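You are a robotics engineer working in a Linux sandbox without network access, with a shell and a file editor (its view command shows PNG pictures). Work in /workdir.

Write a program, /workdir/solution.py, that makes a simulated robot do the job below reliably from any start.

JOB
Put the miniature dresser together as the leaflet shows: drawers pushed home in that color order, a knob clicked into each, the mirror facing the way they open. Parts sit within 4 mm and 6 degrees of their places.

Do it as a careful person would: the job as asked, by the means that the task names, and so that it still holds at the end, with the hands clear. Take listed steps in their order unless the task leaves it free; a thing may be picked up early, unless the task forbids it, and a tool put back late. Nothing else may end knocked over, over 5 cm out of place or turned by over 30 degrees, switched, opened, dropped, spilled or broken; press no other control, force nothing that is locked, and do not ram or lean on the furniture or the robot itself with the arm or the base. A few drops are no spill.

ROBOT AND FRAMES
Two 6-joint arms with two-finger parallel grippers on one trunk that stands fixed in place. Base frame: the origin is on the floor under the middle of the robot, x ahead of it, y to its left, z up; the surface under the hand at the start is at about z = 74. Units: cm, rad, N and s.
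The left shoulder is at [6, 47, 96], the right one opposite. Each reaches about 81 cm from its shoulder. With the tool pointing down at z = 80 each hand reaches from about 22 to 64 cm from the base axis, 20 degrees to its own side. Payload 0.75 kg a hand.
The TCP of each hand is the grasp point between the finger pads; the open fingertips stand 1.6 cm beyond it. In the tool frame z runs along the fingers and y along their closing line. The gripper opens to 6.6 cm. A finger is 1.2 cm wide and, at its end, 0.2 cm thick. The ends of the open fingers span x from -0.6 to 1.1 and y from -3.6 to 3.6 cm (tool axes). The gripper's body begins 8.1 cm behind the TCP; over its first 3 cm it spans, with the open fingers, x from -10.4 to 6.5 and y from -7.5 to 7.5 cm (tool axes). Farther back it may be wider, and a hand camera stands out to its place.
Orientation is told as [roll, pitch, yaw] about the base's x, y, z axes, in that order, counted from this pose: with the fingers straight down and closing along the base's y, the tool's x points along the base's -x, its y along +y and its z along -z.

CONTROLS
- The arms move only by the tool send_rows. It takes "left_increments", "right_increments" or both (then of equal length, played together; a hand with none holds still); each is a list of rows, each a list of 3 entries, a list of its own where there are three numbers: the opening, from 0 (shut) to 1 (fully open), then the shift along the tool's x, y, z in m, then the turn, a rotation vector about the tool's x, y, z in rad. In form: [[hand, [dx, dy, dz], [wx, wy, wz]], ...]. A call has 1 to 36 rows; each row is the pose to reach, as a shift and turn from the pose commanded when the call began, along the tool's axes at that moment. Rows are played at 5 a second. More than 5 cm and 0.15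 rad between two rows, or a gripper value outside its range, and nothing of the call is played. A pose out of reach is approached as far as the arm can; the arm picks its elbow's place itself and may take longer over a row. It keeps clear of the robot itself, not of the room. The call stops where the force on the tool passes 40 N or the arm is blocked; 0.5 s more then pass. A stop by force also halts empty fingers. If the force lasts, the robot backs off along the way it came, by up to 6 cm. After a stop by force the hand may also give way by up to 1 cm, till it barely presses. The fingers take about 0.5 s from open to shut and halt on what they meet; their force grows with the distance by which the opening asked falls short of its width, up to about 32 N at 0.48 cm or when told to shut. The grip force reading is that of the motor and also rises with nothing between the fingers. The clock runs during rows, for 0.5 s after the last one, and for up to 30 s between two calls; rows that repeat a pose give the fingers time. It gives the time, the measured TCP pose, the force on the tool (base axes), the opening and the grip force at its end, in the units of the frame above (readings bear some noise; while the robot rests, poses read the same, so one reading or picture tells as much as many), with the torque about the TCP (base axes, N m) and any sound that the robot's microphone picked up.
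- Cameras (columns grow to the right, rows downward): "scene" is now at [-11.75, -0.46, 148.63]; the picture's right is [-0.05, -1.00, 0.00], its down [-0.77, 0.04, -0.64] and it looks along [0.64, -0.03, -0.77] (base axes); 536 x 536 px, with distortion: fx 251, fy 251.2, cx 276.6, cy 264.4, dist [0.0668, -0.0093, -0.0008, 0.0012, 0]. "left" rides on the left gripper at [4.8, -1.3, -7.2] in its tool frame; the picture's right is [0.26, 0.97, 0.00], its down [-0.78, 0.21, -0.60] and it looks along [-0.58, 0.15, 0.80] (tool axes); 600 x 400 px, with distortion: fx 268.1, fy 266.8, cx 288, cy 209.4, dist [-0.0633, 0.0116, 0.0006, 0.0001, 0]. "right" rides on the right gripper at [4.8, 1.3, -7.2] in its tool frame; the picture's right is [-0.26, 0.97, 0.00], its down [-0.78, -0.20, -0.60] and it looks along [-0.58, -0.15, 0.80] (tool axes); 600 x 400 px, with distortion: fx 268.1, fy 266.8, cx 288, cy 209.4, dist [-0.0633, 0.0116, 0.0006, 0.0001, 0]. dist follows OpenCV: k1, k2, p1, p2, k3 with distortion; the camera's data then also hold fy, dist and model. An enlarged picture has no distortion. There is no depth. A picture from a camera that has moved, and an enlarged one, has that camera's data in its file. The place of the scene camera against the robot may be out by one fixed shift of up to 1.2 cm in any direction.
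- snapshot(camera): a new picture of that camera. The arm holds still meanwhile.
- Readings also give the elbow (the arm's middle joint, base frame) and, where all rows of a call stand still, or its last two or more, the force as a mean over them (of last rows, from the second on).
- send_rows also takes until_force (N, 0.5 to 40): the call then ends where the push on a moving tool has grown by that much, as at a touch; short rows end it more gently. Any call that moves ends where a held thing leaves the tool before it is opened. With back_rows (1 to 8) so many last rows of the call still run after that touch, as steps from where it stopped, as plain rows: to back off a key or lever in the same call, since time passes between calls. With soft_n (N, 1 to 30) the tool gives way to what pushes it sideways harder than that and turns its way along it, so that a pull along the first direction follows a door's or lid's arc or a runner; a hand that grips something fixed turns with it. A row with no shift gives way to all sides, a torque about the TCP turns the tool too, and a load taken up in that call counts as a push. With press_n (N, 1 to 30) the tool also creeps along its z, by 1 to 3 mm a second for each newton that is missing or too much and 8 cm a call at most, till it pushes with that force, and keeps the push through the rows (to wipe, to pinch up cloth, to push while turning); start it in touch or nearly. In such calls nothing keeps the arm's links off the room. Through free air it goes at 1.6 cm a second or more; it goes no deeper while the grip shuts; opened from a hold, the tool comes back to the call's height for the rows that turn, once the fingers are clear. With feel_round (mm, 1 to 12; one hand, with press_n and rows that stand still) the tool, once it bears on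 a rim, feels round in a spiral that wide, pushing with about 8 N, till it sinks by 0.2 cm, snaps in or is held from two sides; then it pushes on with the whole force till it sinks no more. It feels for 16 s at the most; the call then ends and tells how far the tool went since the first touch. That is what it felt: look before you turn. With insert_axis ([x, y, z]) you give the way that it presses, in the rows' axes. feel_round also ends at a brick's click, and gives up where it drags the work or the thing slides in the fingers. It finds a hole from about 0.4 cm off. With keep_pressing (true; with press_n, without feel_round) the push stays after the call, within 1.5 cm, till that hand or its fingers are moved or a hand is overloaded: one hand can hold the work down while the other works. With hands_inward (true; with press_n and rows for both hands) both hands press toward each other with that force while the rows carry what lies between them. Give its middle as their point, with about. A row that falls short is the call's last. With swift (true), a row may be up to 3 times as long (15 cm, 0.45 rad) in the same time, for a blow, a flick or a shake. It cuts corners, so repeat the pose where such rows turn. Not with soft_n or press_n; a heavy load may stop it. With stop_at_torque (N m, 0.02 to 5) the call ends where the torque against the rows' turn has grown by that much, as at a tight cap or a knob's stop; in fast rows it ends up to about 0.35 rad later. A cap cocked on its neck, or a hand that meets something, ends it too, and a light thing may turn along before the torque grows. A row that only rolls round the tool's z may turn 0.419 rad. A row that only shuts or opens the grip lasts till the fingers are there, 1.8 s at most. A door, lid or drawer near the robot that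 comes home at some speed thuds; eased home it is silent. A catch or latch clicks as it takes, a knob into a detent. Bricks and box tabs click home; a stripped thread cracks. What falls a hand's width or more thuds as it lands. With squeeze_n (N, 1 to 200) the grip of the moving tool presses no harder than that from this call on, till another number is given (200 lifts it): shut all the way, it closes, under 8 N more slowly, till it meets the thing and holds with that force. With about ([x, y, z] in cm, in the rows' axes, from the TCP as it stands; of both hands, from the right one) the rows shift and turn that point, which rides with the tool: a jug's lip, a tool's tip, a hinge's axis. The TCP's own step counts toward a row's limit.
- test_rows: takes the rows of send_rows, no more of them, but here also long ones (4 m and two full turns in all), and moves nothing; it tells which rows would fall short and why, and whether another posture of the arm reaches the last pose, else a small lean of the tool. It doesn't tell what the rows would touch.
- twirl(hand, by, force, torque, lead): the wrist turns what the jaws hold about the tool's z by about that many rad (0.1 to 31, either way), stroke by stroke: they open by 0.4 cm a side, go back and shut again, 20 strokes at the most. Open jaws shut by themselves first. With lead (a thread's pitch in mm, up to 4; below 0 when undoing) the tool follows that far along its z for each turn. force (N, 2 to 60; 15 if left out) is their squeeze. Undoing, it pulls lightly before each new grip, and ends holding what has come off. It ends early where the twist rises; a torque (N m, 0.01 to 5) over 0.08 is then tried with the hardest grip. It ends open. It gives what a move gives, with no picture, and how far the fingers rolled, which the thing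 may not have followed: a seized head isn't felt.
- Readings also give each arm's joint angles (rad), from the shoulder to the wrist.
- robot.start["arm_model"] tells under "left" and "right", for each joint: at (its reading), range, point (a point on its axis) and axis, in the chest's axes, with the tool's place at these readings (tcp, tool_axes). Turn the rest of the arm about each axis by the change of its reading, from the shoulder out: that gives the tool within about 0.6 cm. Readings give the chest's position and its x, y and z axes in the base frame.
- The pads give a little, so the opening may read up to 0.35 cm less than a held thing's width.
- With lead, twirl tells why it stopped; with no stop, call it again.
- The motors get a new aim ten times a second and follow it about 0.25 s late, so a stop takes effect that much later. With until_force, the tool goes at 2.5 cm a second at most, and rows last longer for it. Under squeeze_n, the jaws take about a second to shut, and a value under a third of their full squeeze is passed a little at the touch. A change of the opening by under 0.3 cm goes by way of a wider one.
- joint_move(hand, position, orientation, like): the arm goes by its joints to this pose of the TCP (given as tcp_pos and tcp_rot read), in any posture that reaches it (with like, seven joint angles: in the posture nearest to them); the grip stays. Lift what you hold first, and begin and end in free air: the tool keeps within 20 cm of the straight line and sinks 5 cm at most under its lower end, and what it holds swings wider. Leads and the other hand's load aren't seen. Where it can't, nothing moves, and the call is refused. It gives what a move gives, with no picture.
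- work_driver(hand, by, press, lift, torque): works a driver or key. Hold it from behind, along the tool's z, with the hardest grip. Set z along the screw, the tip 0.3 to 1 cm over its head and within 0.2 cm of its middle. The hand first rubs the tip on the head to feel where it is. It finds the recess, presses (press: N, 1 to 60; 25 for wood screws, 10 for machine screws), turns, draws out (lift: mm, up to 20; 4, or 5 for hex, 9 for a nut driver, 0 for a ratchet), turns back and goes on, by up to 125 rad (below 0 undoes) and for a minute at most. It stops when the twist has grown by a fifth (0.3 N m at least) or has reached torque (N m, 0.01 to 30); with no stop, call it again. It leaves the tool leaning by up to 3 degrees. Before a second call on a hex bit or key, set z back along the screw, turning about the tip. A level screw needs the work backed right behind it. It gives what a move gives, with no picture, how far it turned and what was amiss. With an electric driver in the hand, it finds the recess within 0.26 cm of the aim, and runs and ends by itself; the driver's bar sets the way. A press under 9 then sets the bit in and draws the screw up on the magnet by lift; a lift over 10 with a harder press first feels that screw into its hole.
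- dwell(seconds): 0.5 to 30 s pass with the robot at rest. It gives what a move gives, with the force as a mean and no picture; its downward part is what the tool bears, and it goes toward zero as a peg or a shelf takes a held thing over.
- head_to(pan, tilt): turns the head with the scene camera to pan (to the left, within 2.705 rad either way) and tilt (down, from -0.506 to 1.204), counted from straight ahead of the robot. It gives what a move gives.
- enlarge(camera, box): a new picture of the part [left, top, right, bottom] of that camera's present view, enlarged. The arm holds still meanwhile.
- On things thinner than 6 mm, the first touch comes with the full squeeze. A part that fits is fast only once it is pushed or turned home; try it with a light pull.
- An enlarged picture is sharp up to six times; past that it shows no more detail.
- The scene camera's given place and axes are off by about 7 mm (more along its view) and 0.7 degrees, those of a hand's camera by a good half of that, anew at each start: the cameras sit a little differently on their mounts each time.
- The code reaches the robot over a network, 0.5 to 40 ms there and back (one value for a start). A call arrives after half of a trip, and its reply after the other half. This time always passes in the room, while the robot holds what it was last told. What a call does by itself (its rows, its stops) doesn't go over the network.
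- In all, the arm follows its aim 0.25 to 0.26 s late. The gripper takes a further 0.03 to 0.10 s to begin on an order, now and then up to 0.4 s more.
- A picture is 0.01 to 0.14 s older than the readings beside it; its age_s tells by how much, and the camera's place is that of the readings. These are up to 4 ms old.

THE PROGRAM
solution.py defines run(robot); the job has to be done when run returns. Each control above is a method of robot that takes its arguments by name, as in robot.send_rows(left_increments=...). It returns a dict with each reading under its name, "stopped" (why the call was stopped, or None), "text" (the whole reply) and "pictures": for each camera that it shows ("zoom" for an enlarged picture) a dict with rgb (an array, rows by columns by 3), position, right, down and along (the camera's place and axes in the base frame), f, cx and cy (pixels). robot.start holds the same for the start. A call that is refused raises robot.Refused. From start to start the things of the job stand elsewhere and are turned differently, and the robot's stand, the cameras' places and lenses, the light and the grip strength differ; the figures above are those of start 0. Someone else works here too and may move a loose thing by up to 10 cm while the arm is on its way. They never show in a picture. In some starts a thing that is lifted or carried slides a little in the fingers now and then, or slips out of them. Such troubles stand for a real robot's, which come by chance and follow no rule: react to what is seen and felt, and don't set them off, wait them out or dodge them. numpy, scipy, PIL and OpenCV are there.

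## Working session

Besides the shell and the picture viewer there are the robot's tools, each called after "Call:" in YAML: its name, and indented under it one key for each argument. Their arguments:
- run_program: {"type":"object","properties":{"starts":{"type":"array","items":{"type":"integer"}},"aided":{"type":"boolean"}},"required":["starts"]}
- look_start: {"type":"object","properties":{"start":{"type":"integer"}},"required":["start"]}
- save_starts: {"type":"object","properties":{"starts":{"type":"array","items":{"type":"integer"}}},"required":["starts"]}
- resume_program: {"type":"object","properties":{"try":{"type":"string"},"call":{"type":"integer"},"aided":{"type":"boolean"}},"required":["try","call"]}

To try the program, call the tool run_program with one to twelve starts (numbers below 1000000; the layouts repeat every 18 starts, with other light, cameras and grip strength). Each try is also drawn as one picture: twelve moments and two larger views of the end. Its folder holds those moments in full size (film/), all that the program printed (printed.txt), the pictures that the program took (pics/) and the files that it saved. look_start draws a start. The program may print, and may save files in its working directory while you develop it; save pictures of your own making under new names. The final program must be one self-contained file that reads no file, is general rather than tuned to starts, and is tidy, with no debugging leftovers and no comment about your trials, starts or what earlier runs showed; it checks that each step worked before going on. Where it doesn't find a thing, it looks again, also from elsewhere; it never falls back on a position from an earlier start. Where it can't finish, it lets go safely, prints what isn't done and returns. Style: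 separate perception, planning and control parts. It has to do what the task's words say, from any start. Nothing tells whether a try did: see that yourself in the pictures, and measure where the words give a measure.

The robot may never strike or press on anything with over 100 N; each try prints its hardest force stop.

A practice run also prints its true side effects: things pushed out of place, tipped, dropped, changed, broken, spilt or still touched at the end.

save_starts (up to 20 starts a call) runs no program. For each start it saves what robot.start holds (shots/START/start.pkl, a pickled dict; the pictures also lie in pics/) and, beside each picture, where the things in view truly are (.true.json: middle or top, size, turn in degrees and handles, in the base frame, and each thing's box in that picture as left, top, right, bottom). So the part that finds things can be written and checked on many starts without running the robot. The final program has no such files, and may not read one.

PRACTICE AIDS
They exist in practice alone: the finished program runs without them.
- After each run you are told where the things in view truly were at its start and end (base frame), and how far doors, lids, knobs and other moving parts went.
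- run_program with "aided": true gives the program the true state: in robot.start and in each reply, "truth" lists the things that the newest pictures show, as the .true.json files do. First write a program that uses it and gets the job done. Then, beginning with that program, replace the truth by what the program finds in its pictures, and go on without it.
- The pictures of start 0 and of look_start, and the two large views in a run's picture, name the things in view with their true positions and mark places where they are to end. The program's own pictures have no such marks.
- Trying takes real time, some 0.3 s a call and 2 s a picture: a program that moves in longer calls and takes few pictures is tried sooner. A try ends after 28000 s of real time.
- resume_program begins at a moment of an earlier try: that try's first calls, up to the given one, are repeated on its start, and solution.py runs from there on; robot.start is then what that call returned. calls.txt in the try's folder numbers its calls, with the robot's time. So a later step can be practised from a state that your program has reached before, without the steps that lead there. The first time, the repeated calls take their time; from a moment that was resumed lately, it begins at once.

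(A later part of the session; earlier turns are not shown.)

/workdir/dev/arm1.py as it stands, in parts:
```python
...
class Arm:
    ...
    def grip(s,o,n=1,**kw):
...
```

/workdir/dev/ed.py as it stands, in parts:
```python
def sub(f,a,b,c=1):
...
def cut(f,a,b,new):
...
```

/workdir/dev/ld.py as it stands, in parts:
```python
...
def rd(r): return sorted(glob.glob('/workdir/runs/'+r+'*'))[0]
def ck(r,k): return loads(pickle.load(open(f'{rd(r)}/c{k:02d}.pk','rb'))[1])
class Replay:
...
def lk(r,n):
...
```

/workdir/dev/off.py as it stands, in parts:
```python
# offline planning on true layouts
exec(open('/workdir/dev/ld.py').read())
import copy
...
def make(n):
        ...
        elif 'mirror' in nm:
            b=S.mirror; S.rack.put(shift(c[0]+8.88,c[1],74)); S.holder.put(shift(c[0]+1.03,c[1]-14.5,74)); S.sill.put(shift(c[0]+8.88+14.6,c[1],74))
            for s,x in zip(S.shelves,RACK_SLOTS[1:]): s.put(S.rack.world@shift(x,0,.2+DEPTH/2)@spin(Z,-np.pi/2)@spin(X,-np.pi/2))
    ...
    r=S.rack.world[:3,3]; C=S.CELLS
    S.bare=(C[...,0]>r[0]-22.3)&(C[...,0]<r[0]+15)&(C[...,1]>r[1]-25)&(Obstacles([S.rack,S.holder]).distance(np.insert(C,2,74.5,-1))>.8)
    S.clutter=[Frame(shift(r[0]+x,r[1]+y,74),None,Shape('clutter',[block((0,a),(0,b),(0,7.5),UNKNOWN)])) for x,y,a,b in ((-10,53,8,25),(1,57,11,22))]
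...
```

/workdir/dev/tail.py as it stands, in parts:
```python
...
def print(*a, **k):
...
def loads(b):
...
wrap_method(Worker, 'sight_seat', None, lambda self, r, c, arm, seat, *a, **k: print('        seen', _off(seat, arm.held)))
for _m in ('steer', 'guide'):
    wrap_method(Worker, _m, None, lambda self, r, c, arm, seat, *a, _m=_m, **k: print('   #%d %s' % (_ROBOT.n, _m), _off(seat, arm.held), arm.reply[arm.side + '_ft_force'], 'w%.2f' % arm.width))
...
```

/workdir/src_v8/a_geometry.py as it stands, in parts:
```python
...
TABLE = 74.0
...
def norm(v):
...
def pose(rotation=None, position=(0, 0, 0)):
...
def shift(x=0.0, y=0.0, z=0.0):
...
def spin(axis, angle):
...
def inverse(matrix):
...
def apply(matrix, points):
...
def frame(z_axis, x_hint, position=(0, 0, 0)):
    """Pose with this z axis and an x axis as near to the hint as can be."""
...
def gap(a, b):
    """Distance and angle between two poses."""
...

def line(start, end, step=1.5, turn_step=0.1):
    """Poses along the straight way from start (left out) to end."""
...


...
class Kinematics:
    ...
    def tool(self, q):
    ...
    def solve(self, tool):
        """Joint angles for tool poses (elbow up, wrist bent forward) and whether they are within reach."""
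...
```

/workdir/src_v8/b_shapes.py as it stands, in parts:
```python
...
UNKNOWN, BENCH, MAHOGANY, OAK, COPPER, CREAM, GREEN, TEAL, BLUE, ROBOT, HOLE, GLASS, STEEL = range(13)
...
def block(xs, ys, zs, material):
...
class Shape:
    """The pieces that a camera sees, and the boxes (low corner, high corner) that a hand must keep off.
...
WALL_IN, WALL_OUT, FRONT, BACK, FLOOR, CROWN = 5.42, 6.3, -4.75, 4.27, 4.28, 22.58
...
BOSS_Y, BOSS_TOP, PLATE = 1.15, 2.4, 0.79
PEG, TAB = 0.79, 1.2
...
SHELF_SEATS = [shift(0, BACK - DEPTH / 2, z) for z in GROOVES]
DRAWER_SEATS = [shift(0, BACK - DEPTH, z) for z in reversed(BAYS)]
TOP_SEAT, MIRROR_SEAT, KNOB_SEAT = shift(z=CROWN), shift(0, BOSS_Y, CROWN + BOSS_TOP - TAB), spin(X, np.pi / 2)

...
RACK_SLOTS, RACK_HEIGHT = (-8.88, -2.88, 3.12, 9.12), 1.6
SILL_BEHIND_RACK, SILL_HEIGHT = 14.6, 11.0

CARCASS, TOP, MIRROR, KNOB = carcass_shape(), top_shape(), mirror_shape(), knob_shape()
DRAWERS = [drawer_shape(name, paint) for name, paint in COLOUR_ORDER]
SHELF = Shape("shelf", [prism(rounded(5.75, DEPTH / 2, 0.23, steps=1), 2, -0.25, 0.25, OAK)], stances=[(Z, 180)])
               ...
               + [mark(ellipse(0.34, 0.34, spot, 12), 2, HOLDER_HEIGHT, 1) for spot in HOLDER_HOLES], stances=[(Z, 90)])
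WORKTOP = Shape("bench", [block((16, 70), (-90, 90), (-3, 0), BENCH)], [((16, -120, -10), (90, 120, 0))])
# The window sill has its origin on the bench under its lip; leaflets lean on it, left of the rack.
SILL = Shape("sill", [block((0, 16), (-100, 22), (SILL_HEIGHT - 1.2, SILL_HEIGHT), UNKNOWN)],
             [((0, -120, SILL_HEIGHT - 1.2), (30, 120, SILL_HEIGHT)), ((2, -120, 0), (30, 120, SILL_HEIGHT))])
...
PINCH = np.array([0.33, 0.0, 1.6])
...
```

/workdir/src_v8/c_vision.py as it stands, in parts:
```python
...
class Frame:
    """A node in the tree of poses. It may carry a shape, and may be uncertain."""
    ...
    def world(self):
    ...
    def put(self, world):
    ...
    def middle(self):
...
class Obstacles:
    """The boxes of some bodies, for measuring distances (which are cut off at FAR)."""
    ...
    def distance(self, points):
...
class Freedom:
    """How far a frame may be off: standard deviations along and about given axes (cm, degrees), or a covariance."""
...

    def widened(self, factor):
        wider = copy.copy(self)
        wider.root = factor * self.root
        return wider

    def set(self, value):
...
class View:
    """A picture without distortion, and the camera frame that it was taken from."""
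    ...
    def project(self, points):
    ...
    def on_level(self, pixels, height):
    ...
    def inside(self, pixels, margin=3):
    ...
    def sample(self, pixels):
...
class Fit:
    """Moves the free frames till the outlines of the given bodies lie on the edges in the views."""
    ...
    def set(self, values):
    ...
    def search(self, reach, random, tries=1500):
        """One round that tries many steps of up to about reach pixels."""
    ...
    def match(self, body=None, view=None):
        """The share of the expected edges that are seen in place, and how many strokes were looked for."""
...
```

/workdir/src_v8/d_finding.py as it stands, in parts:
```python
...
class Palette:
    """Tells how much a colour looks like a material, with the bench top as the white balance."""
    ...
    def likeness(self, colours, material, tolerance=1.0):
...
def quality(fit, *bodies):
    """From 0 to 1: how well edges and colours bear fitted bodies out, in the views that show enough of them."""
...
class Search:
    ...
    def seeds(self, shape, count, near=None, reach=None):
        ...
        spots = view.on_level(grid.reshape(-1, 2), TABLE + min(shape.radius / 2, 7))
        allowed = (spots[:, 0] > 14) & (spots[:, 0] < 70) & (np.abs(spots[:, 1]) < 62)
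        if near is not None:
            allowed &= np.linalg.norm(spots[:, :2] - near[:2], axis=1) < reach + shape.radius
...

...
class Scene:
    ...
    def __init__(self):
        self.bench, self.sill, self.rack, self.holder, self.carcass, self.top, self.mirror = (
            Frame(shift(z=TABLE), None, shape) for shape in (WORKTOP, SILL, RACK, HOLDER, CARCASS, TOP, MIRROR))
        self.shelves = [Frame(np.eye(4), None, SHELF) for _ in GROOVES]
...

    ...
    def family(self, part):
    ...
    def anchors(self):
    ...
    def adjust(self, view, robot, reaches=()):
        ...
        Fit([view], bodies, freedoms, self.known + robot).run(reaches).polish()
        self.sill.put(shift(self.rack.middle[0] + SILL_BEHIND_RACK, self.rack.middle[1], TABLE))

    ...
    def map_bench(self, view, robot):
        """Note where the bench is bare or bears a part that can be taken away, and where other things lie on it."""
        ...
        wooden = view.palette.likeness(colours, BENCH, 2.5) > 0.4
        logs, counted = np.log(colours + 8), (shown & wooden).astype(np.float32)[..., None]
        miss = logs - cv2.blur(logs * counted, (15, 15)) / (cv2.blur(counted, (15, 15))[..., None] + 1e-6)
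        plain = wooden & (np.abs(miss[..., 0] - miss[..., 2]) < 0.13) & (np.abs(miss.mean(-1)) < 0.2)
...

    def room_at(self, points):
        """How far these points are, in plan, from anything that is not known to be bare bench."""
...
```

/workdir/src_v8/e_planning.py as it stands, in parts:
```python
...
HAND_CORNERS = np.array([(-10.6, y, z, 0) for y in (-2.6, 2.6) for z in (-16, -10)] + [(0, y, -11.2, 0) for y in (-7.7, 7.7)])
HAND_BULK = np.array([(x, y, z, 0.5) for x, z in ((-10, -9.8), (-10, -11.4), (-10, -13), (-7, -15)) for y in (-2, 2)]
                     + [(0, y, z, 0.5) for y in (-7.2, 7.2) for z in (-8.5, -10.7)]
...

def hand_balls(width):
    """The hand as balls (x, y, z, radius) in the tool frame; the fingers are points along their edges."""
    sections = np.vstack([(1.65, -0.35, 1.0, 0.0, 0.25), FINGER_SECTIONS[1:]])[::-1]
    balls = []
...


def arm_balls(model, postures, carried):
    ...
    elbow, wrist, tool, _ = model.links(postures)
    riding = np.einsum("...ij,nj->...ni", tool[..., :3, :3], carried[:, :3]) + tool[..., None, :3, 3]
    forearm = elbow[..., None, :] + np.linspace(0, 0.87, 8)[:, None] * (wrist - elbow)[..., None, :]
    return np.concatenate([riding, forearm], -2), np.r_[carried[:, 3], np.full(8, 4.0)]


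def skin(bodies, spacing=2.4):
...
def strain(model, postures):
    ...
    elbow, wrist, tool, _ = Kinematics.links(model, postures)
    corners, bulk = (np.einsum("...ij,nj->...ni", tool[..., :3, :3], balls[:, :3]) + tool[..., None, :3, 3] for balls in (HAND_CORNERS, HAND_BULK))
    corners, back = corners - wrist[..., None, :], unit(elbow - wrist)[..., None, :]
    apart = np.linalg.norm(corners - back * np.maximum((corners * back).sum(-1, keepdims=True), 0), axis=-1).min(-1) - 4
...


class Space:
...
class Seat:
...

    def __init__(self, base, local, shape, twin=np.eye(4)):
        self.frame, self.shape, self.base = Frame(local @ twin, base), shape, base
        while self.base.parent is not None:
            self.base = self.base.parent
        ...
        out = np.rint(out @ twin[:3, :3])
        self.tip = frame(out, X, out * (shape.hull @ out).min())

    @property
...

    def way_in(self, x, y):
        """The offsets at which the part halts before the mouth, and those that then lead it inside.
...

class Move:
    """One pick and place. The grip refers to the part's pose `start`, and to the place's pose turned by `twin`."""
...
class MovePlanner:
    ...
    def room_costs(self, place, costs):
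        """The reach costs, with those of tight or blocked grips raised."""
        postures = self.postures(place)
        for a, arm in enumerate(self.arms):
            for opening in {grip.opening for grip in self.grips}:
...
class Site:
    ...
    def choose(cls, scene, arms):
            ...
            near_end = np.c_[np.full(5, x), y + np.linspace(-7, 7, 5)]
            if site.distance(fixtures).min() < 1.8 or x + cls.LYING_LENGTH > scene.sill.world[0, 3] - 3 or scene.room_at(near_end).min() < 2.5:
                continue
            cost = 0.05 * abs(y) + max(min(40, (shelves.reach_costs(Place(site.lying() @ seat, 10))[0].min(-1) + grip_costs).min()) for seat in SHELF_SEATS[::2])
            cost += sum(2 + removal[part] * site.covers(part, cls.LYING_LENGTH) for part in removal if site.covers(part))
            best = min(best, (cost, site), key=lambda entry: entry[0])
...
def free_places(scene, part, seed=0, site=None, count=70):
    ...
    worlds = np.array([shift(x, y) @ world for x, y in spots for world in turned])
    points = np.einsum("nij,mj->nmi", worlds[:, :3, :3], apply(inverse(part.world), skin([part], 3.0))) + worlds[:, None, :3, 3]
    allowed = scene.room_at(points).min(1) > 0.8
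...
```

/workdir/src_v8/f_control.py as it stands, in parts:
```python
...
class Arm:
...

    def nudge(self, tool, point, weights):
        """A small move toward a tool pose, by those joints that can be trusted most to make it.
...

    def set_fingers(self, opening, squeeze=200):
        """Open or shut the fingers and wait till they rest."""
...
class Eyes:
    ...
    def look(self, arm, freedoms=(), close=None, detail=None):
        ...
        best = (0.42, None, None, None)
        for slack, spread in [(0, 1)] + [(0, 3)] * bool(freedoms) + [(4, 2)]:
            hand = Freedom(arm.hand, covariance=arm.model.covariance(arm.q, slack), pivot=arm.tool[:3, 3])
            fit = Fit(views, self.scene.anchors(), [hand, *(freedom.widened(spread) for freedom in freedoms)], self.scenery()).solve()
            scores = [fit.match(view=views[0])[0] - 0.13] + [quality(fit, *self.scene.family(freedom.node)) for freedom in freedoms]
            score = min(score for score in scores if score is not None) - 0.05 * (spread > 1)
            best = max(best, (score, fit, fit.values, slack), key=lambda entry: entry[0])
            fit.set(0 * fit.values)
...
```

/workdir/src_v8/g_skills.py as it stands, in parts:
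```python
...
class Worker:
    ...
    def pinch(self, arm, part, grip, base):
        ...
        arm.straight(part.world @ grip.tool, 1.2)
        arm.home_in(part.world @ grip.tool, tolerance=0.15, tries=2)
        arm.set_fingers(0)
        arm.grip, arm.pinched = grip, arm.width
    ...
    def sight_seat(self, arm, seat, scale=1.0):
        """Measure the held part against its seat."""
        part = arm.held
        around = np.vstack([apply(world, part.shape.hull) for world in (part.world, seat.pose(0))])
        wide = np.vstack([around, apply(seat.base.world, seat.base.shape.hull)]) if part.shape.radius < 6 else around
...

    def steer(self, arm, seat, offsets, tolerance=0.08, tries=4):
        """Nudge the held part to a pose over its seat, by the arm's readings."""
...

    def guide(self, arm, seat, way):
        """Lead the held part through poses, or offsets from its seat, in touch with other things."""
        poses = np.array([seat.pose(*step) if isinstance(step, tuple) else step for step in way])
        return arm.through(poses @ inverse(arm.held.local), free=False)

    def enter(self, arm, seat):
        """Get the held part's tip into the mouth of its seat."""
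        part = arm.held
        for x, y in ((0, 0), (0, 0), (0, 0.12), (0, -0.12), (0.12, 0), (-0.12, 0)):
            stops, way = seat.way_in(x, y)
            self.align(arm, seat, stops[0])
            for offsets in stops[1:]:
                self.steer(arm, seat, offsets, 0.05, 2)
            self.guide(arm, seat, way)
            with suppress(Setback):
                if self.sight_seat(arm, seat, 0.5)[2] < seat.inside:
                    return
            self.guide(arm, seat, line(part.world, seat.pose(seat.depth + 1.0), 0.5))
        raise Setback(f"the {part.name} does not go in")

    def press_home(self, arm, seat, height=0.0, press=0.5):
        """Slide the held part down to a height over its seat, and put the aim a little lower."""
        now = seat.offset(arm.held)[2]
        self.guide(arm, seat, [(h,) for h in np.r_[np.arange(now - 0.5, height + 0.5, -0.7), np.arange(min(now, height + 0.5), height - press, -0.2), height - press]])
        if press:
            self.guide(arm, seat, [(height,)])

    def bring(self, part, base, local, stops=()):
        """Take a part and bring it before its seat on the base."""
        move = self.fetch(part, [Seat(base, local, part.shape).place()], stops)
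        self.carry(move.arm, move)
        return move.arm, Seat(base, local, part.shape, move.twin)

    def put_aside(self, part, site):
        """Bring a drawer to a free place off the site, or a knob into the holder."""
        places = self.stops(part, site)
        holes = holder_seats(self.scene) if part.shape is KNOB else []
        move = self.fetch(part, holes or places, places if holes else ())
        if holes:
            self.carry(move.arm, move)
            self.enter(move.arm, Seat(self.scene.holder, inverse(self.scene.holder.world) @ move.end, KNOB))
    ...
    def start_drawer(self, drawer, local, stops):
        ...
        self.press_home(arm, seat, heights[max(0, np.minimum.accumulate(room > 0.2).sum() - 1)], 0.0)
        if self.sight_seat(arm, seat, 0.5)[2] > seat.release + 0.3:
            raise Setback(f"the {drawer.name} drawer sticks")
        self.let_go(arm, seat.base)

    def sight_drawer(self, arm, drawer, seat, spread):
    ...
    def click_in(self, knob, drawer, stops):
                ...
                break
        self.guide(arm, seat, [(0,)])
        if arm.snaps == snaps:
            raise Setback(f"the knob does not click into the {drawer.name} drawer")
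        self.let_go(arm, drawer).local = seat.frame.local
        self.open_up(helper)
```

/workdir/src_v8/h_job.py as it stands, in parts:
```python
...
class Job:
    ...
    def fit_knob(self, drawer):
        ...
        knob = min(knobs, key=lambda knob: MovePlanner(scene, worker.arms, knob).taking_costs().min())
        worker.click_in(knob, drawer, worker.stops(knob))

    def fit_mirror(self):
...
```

```bash
cd /workdir; grep -n "def apply" -A3 src/a_geometry.py; cat > /tmp/e1.py <<'EOF'
exec(open('/workdir/dev/ed.py').read())
# geometry helper
sub('a','''def line(start''','''def apply_each(matrices, points):
    """The same points (n, 3) under each of many poses: (..., n, 3)."""
    return np.einsum("...ij,nj->...ni", matrices[..., :3, :3], points) + matrices[..., None, :3, 3]


def line(start''')
sub('e','''    riding = np.einsum("...ij,nj->...ni", tool[..., :3, :3], carried[:, :3]) + tool[..., None, :3, 3]
''','')
sub('e','np.concatenate([riding, forearm], -2)','np.concatenate([apply_each(tool, carried[:, :3]), forearm], -2)')
sub('e','''    corners, bulk = (np.einsum("...ij,nj->...ni", tool[..., :3, :3], balls[:, :3]) + tool[..., None, :3, 3] for balls in (HAND_CORNERS, HAND_BULK))
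''','''    corners, bulk = (apply_each(tool, balls[:, :3]) for balls in (HAND_CORNERS, HAND_BULK))
''')
sub('e','''np.einsum("nij,mj->nmi", worlds[:, :3, :3], apply(inverse(part.world), skin([part], 3.0))) + worlds[:, None, :3, 3]''','''apply_each(worlds, apply(inverse(part.world), skin([part], 3.0)))''')
# bench bounds
sub('b','''WORKTOP = Shape("bench", [block((16, 70), (-90, 90), (-3, 0), BENCH)], [((16, -120, -10), (90, 120, 0))])
# The window sill has its origin on the bench under its lip; leaflets lean on it, left of the rack.''','''# The bench has its origin on its front edge, the window sill on the bench under its lip. Leaflets lean on it, left of the rack.
WORKTOP = Shape("bench", [block((0, 54), (-90, 90), (-3, 0), BENCH)], [((-3, -120, -10), (70, 120, 0))])''')
sub('b','SILL_BEHIND_RACK, SILL_HEIGHT = 14.6, 11.0','EDGE_BEFORE_RACK, SILL_BEHIND_RACK, SILL_HEIGHT = 21.9, 14.6, 11.0')
sub('b','shift(0, BOSS_Y, CROWN + BOSS_TOP - TAB)','shift(0, BOSS_Y + 0.1, CROWN + BOSS_TOP - TAB)')
sub('d','''        allowed = (spots[:, 0] > 14) & (spots[:, 0] < 70) & (np.abs(spots[:, 1]) < 62)
''','''        ends = {body.shape: body.world[0, 3] for body in self.scenery}
        allowed = (view.on_level(grid.reshape(-1, 2), TABLE)[:, 0] > ends[WORKTOP]) & (spots[:, 0] < ends.get(SILL, 68) + 2) & (np.abs(spots[:, 1]) < 62)
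''')
sub('d','Frame(shift(z=TABLE), None, shape) for shape in (WORKTOP','Frame(shift(16, 0, TABLE), None, shape) for shape in (WORKTOP')
sub('d','''        self.sill.put(shift(self.rack''','''        self.bench.put(shift(self.rack.middle[0] - EDGE_BEFORE_RACK, 0, TABLE))
        self.sill.put(shift(self.rack''')
# look
sub('c','''    def widened(self, factor):
        wider = copy.copy(self)
        wider.root = factor * self.root
        return wider
''','''    def widened(self, factor, turned=0.0):
        """A wider freedom, which starts from a turn of so many deviations about its loosest axis."""
        wider = copy.copy(self)
        wider.root = factor * self.root
        wider.set(turned * np.eye(6)[3 + np.diag(self.root)[3:].argmax()])
        return wider
''')
sub('f','''        for slack, spread in [(0, 1)] + [(0, 3)] * bool(freedoms) + [(4, 2)]:
            hand = Freedom(arm.hand, covariance=arm.model.covariance(arm.q, slack), pivot=arm.tool[:3, 3])
            fit = Fit(views, self.scene.anchors(), [hand, *(freedom.widened(spread) for freedom in freedoms)], self.scenery()).solve()
            scores = [fit.match(view=views[0])[0] - 0.13] + [quality(fit, *self.scene.family(freedom.node)) for freedom in freedoms]
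            score = min(score for score in scores if score is not None) - 0.05 * (spread > 1)
''','''        for slack, spread, turned in [(0, 1, 0)] + [(0, 3, 0), (0, 3, 1.2), (0, 3, -1.2)] * bool(freedoms) + [(4, 2, 0)]:
            hand = Freedom(arm.hand, covariance=arm.model.covariance(arm.q, slack), pivot=arm.tool[:3, 3])
            loose = [freedom.widened(spread, turned * (freedom is freedoms[0])) for freedom in freedoms]
            fit = Fit(views, self.scene.anchors(), [hand, *loose], self.scenery()).solve()
            edges, strokes = fit.match(view=views[0])
            scores = [edges - 0.13] * int(strokes > 10) + [quality(fit, *self.scene.family(freedom.node)) for freedom in freedoms]
            score = min((score for score in scores if score is not None), default=0) - 0.05 * (spread > 1)
''')
cut('f','    def nudge(self','    def set_fingers(','')
sub('g','''        arm.home_in(part.world @ grip.tool, tolerance=0.15, tries=2)
''','')
cut('g','    def steer(self','    def press_home(','''    def guide(self, arm, seat, way):
        """Lead the held part through poses, or offsets from its seat, in touch with other things."""
        poses = np.array([seat.pose(*step) if isinstance(step, tuple) else step for step in way])
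        return arm.through(shift(*seat.allowance) @ poses @ inverse(arm.held.local), free=False)

    def align(self, arm, seat, offsets):
        """Bring the held part near to a pose before its seat, and measure it there."""
        part, aim = arm.held, seat.pose(*offsets)
        for k in range(3):
            self.sight_seat(arm, seat, 0.3 if k else 1.0)
            if gap(aim @ seat.tip, part.world @ seat.tip)[0] < 0.45:
                return
            self.guide(arm, seat, line(part.world, seat.pose(*offsets), 0.5, 0.03))

    def steer(self, arm, seat, offsets):
        """Run the held part up to a pose before its seat. If the readings show a miss, back off and allow for it."""
        part, aim = arm.held, seat.pose(*offsets)
        for k in range(4):
            if k:
                self.guide(arm, seat, [seat.pose(offsets[0] + height, *offsets[1:]) for height in (0.3, 0.7)])
            self.guide(arm, seat, line(part.world, aim, 0.25, 0.02))
            miss = ((part.world - aim) @ seat.tip)[:3, 3]
            miss -= seat.out * (seat.out @ miss)
            if norm(miss) < 0.08 or k == 3:
                return
            seat.allowance -= 0.8 * miss * min(1, 0.25 / norm(miss))

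    def enter(self, arm, seat):
        """Get the held part's tip into the mouth of its seat."""
        part = arm.held
        for attempt in range(len(seat.AIMS)):
            far, near, way = seat.way_in(attempt)
            self.align(arm, seat, far)
            self.steer(arm, seat, near)
            self.guide(arm, seat, way)
            seat.allowance *= 0
            with suppress(Setback):
                if self.sight_seat(arm, seat, 0.5)[2] < seat.inside:
                    return
            self.guide(arm, seat, line(part.world, seat.pose(far[0] + 0.7), 0.5))
        raise Setback(f"the {part.name} does not go in")

''')
sub('g','''            if gap(aim @ seat.tip, part.world @ seat.tip)[0] < 0.45:
                return
            self.guide(arm, seat, line(part.world, seat.pose(*offsets), 0.5, 0.03))''','''            aim = seat.pose(*offsets)
            if gap(aim @ seat.tip, part.world @ seat.tip)[0] < 0.45:
                return
            self.guide(arm, seat, line(part.world, aim, 0.5, 0.03))''')
sub('g','''        part, aim = arm.held, seat.pose(*offsets)
        for k in range(3):''','''        part = arm.held
        for k in range(3):''')
cut('e','    def way_in(self','class Move:','''    def way_in(self, attempt):
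        """The offsets at which the part is measured and at which it is aimed, and those that then lead it inside.

        A shelf leads with one corner, and a wiggle makes each corner find its groove. The other parts go round
        in small circles; those with round pegs first try it straight.
        """
        depth, (x, y) = self.depth, self.AIMS[attempt]
        turns = np.linspace(0, 3, 25)
        circle = np.exp(2j * np.pi * turns)
        if self.shape is SHELF:
            tilt, wiggle = math.radians(2.5), math.radians(1.5)
            steps = [(h, -0.17) for h in np.linspace(0.45, 0, 16)] + [(h, 0.17) for h in np.linspace(-0.05, -0.6, 18)]
            way = [(depth + h, x + side, y, wiggle if k % 4 < 2 else -wiggle, tilt) for k, (h, side) in enumerate(steps)]
            far, near = ((depth + h, x - 0.17, y, 0, tilt) for h in (1.15, 0.55))
            return far, near, way + [(depth - h,) for h in (0.7, 1.0, 1.4)]
        if self.shape in DRAWERS:
            way = [(8.6 - 0.3 * done, x + spot.real, y + 0.7 * spot.imag) for done, spot in zip(turns, np.minimum(0.1 + 0.1 * turns, 0.28) * circle)]
            return (depth + 0.45, x, y), (depth - 0.5, x, y), [(8.9, x, y), *way, (7.65,), (7.6,)]
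        way = [(depth - 0.15 - 0.08 * done, x + spot.real, y + spot.imag) for done, spot in zip(turns, np.minimum(0.1 * turns, 0.2) * circle)]
        way = way if attempt or self.shape is MIRROR else way[:1]
        return (depth + 0.75, x, y), (depth + 0.15, x, y), [(depth, x, y), *way, *((h, x, y) for h in np.linspace(depth - 0.4, self.inside - 0.35, 3))]


''')
sub('e','''
    def __init__(self, base, local, shape, twin=np.eye(4)):
''','''    AIMS = ((0, 0), (0, 0), (0, 0.12), (0, -0.12), (0.12, 0), (-0.12, 0))

    def __init__(self, base, local, shape, twin=np.eye(4)):
''')
sub('e','''        self.tip = frame(out, X, out * (shape.hull @ out).min())
''','''        self.tip, self.allowance = frame(out, X, out * (shape.hull @ out).min()), np.zeros(3)
''')
# sight line
sub('e','''

def hand_balls(width):''','''SIGHT_LINE = np.linspace((4.8, 0, -7.2), PINCH, 7)[1:5]


def hand_balls(width):''')
sub('e','''        """The reach costs, with those of tight or blocked grips raised."""
        postures = self.postures(place)
''','''        """The reach costs, raised for grips that are tight or blocked, or in which the hand's camera is blind."""
        postures, tools = self.postures(place), (place.world @ self.twins)[None] @ self.tools[:, None]
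        costs += 3 * (Obstacles(self.others).distance(apply_each(tools, SIGHT_LINE)).min(-1) < 0.5)
''')
# droop, knob release
sub('g','''        if self.sight_seat(arm, seat, 0.5)[2] > seat.release + 0.3:
            raise Setback(f"the {drawer.name} drawer sticks")
        self.let_go(arm, seat.base)
''','''        height = self.sight_seat(arm, seat, 0.5)[2]
        if height > seat.release + 0.5:
            raise Setback(f"the {drawer.name} drawer sticks")
        droop = np.interp(height, (3.6, 4.0, 5.6), (0, 0.13, 0.19))
        self.let_go(arm, seat.base).local = local @ shift(z=-2) @ spin(X, droop) @ shift(0, -height, 2)
''')
sub('g','''        self.guide(arm, seat, [(0,)])
        if arm.snaps''','''        arm.follow([arm.q], free=False)
        if arm.snaps''')
sub('h','''        worker.click_in(knob, drawer, worker.stops(knob))
''','''        arm = worker.click_in(knob, drawer, worker.stops(knob))
        if worker.sight_drawer(arm, drawer, Seat(scene.carcass, DRAWER_SEATS[scene.drawers.index(drawer)], drawer.shape), 0.2) > 0.25:
            self.pushed.remove(drawer)
''')
sub('g','''        self.open_up(helper)
''','''        self.open_up(helper)
        return arm
''')
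sub('t',"for _m in ('steer', 'guide'):","for _m in ('guide',):")
EOF
python /tmp/e1.py; python dev/build.py final; cat > /tmp/t.py <<'EOF'
exec(open('/workdir/dev/off.py').read())
for job in (make(8),ck('024_start8',1)):
  S=job.scene; W=job.worker
  P=MovePlanner(S,W.arms[1:],Frame(np.eye(4),None,SHELF)); g=[x.cost for x in P.grips]
  for x in (24,28,31):
    print(x,[ '%d:%.1f'%(y,max((P.reach_costs(Place(Site(x,y).lying()@s,10))[0].min(-1)+g).min() for s in SHELF_SEATS[::2])) for y in range(-14,18,2)])
EOF
python /tmp/t.py
```

```text
72:def apply(matrix, points):
73-    return np.asarray(points) @ matrix[:3, :3].T + matrix[:3, 3]
74-
75-
24 ['-14:0.1', '-12:0.1', '-10:0.1', '-8:0.1', '-6:0.1', '-4:0.2', '-2:0.2', '0:0.3', '2:0.3', '4:0.4', '6:0.5', '8:0.7', '10:1.0', '12:1.6', '14:inf', '16:inf']
28 ['-14:0.1', '-12:0.1', '-10:0.1', '-8:0.2', '-6:0.2', '-4:0.3', '-2:0.3', '0:0.4', '2:0.5', '4:0.7', '6:0.9', '8:1.4', '10:inf', '12:inf', '14:inf', '16:inf']
31 ['-14:0.1', '-12:0.2', '-10:0.2', '-8:0.2', '-6:0.3', '-4:0.4', '-2:0.5', '0:0.7', '2:0.8', '4:1.1', '6:2.1', '8:inf', '10:inf', '12:inf', '14:inf', '16:inf']
24 ['-14:0.1', '-12:0.1', '-10:0.1', '-8:0.1', '-6:0.1', '-4:0.2', '-2:0.2', '0:0.2', '2:0.4', '4:0.4', '6:0.5', '8:0.7', '10:0.9', '12:1.5', '14:inf', '16:inf']
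28 ['-14:0.1', '-12:0.1', '-10:0.1', '-8:0.2', '-6:0.2', '-4:0.3', '-2:0.3', '0:0.4', '2:0.5', '4:0.7', '6:0.9', '8:1.3', '10:inf', '12:inf', '14:inf', '16:inf']
31 ['-14:0.1', '-12:0.2', '-10:0.2', '-8:0.2', '-6:0.3', '-4:0.4', '-2:0.5', '0:0.7', '2:0.8', '4:1.1', '6:2.0', '8:inf', '10:inf', '12:inf', '14:inf', '16:inf']
```

```bash
cd /workdir; cat > /tmp/e1.py <<'EOF'
exec(open('/workdir/dev/ed.py').read())
sub('e','''            cost = 0.05 * abs(y) + max(min(40, (shelves.reach_costs(Place(site.lying() @ seat, 10))[0].min(-1) + grip_costs).min()) for seat in SHELF_SEATS[::2])
''','''            farthest = Place(shift(y=2) @ site.lying() @ SHELF_SEATS[-1], 11)
            cost = 0.15 * abs(y) + min(90, 5 * (shelves.reach_costs(farthest)[0].min(-1) + grip_costs).min())
''')
sub('dev/off.py',"S.sill.put(shift(c[0]+8.88+14.6,c[1],74))","S.sill.put(shift(c[0]+8.88+14.6,c[1],74)); S.bench.put(shift(c[0]+8.88-21.9,0,74))")
EOF
python /tmp/e1.py; python dev/build.py final; (python dev/dry.py 8 3 > /tmp/d1.txt 2>&1 &  python dev/dry.py 12 7 > /tmp/d2.txt 2>&1; wait); cat /tmp/d1.txt /tmp/d2.txt; cat > /tmp/t.py <<'EOF'
exec(open('/workdir/dev/ld.py').read())
# replay the failed looks
for r,n in (('024_start2',337),('024_start2',673),('024_start1',432)):
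    job,arm,fr,a,k,truth=lk(r,n); t=time.time(); fit=job.worker.eyes.look(arm,fr,*a,**k)
    print(n,fit and [(f.node.name,round(quality(fit,f.node) or -1,2),np.round(gap(f.node.local,f.prior),2)) for f in fr],'%.1f'%(time.time()-t))
job=ck('024_start3',50); S=job.scene; E=job.worker.eyes
b,pics,truth=pickle.load(open(rd('024_start3')+'/s0037.pk','rb'))
view=View(Replay(pics).pics[-1],E.camera,E.palette); S.bench.put(shift(S.rack.middle[0]-21.9,0,74)); S.bare[:]=0; S.cluttered[:]=0
S.search(view,E.robot_bodies); S.map_bench(view,E.robot_bodies); print([p.name for p in S.parts if p not in S.known],[(c.middle[:2].round(0).tolist(),(c.shape.high-c.shape.low).round(0).tolist()) for c in S.clutter])
s=Site.choose(S,job.worker.arms); print(s.x,s.y)
EOF
python /tmp/t.py
```

```text
The dresser is together.
8 site 24.0 -3.0 knR knR knR caR shR shR shR caR toR* toR crL grL teL* teL blL* blL knR knR(11s) knR knR miR rows 2722 69s
The dresser is together.
3 site 28.0 -7.0 crR knR caR shR shR shR caR toR crL grL teL* teL blL knR knR(10s) knR knR miR rows 2499 51s
The dresser is together.
12 site 28.0 2.0 blL knR caL* caL shR shR shR caL toR* toR crL grL teL blL knR knR(11s) knR knR* knR miR rows 2596 63s
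The dresser is together.
7 site 24.0 0.0 crL teL caR shR shR shR caR toR* toR crL grL teL blL knR knR(9s) knR* knR knR miR rows 2519 54s
337 [('teal', 0.83, array([1.14, 0.25])), ('carcass', -1, array([0.27, 0.02]))] 4.0
673 [('knob', 0.54, array([0.01, 0.  ])), ('carcass', -1, array([0.1 , 0.01])), ('blue', 0.53, array([0.01, 0.  ]))] 2.3
432 [('blue', 0.68, array([1.29, 0.19])), ('carcass', -1, array([0.15, 0.  ]))] 4.7
[] [([30.0, -44.0], [3.0, 3.0, 3.0]), ([31.0, 16.0], [6.0, 71.0, 8.0]), ([38.0, 38.0], [3.0, 3.0, 3.0]), ([38.0, 44.0], [3.0, 3.0, 3.0]), ([38.0, 52.0], [4.0, 3.0, 4.0]), ([44.0, 34.0], [9.0, 11.0, 8.0]), ([52.0, 46.0], [15.0, 29.0, 8.0])]Traceback (most recent call last):
  File "/tmp/t.py", line 10, in <module>
    s=Site.choose(S,job.worker.arms); print(s.x,s.y)
                                            ^^^
AttributeError: 'NoneType' object has no attribute 'x'
```

```bash
cd /workdir; cat > /tmp/t.py <<'EOF'
exec(open('/workdir/dev/ld.py').read())
job=ck('024_start3',50); S=job.scene; E=job.worker.eyes
b,pics,truth=pickle.load(open(rd('024_start3')+'/s0037.pk','rb'))
view=View(Replay(pics).pics[-1],E.camera,E.palette); S.bench.put(shift(S.rack.middle[0]-21.9,0,74))
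print(S.bench.world[0,3],S.rack.middle)
for x in np.arange(22.5,38):
    c=view.sample(view.project(np.array([[[x,5.,74]]]))[0])[0,0]; print(x,c.round(0),view.palette.likeness(c,BENCH,2.5).round(2))
EOF
python /tmp/t.py
```

```text
25.754189953979434 [ 47.65 -25.54  74.8 ]
22.5 [75. 68. 53.] 0.47
23.5 [73. 66. 51.] 0.5
24.5 [71. 63. 49.] 0.55
25.5 [65. 59. 46.] 0.49
26.5 [33. 26. 14.] 0.33
27.5 [91. 75. 43.] 1.0
28.5 [203. 173. 118.] 1.0
29.5 [202. 172. 117.] 1.0
30.5 [202. 172. 117.] 1.0
31.5 [202. 172. 117.] 1.0
32.5 [200. 170. 115.] 1.0
33.5 [206. 176. 121.] 1.0
34.5 [201. 171. 117.] 1.0
35.5 [201. 170. 117.] 1.0
36.5 [201. 170. 117.] 1.0
37.5 [203. 173. 118.] 1.0
```

```bash
cd /workdir; cat > /tmp/t.py <<'EOF'
exec(open('/workdir/dev/ld.py').read())
for r in ('024_start3','024_start8','024_start1','024_start2'):
    f=sorted(glob.glob(rd(r)+'/s*.pk'))[1]; b,pics,truth=pickle.load(open(f,'rb')); job=loads(b); S=job.scene; E=job.worker.eyes
    view=View(Replay(pics).pics[-1],E.camera,E.palette); out=[]
    for y in (-30,-10,10,30):
        xs=np.arange(16,34,.1); c=view.sample(view.project(np.c_[xs,xs*0+y,xs*0+74][None])[0])[0].mean(1)
        out.append(round(S.rack.middle[0]-xs[np.argmax(np.diff(c))],1))
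    print(r,out)
EOF
python /tmp/t.py
```

```text
024_start3 [np.float64(20.2), np.float64(19.9), np.float64(19.7), np.float64(19.4)]
024_start8 [np.float64(11.4), np.float64(20.6), np.float64(20.8), np.float64(20.9)]
024_start1 [np.float64(20.4), np.float64(20.6), np.float64(20.8), np.float64(10.3)]
024_start2 [np.float64(20.5), np.float64(20.5), np.float64(20.5), np.float64(20.4)]
```

```bash
cd /workdir; cat > /tmp/e1.py <<'EOF'
exec(open('/workdir/dev/ed.py').read())
sub('b','= 21.9, 14.6, 11.0','= 20.5, 14.6, 11.0')
sub('dev/off.py',"8.88-21.9","8.88-20.5"); sub('dev/off.py',"r[0]-22.3","r[0]-19.8")
sub('e','scene.room_at(near_end).min() < 2.5','scene.room_at(near_end).min() < 0.4')
sub('d','''        logs, counted = np.log(colours + 8), (shown & wooden).astype(np.float32)[..., None]
''','''        logs, bright = np.log(colours + 8), (colours * view.palette.gain / Palette.BENCH_RGB).mean(-1) > 0.55
        counted = (shown & wooden & bright).astype(np.float32)[..., None]
''')
EOF
python /tmp/e1.py; cat > /tmp/t.py <<'EOF'
exec(open('/workdir/dev/ld.py').read())
for r in ('024_start3','024_start8','024_start1','024_start2'):
    f=sorted(glob.glob(rd(r)+'/s*.pk'))[1]; b,pics,truth=pickle.load(open(f,'rb')); job=loads(b); S=job.scene; E=job.worker.eyes
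    view=View(Replay(pics).pics[-1],E.camera,E.palette); S.bench.put(shift(S.rack.middle[0]-20.5,0,74)); S.bare[:]=0; S.cluttered[:]=0
    S.search(view,E.robot_bodies); S.map_bench(view,E.robot_bodies); print([p.name for p in S.parts if p not in S.known],[(c.middle[:2].round(0).tolist(),(c.shape.high-c.shape.low)[:2].round(0).tolist()) for c in S.clutter])
    s=Site.choose(S,job.worker.arms); print(s.x,s.y)
EOF
python /tmp/t.py; python dev/build.py; (top -b -d 120 -n 25 -w 150 | grep -A6 "PID USER" > /tmp/top.txt &)
```

```text
[] [([39.0, 52.0], [4.0, 3.0]), ([44.0, 34.0], [9.0, 11.0]), ([40.0, 38.0], [3.0, 3.0]), ([40.0, 44.0], [3.0, 3.0]), ([46.0, 44.0], [3.0, 3.0]), ([52.0, 54.0], [12.0, 13.0]), ([56.0, 38.0], [7.0, 14.0])]
28.0 -9.0
[] [([35.0, 42.0], [10.0, 9.0]), ([50.0, 50.0], [9.0, 14.0])]
22.0 -2.0
[] [([38.0, 40.0], [9.0, 11.0]), ([49.0, 47.0], [12.0, 20.0])]
24.0 -3.0
['knob'] [([32.0, 50.0], [4.0, 3.0]), ([34.0, 34.0], [3.0, 3.0]), ([34.0, 40.0], [3.0, 3.0]), ([38.0, 30.0], [8.0, 11.0]), ([46.0, 52.0], [13.0, 13.0]), ([50.0, 37.0], [9.0, 18.0])]
22.0 -2.0
```

```bash
cd /workdir; ls; wc -l src/*; cat /tmp/top.txt | tail -20
```

```text
dev
pics
runs
shots
solution.py
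src
src_planA
src_v7
src_v8
start0
v
   191 src/a_geometry.py
   194 src/b_shapes.py
   443 src/c_vision.py
   349 src/d_finding.py
   505 src/e_planning.py
   343 src/f_control.py
   409 src/g_skills.py
   134 src/h_job.py
  2568 total
```

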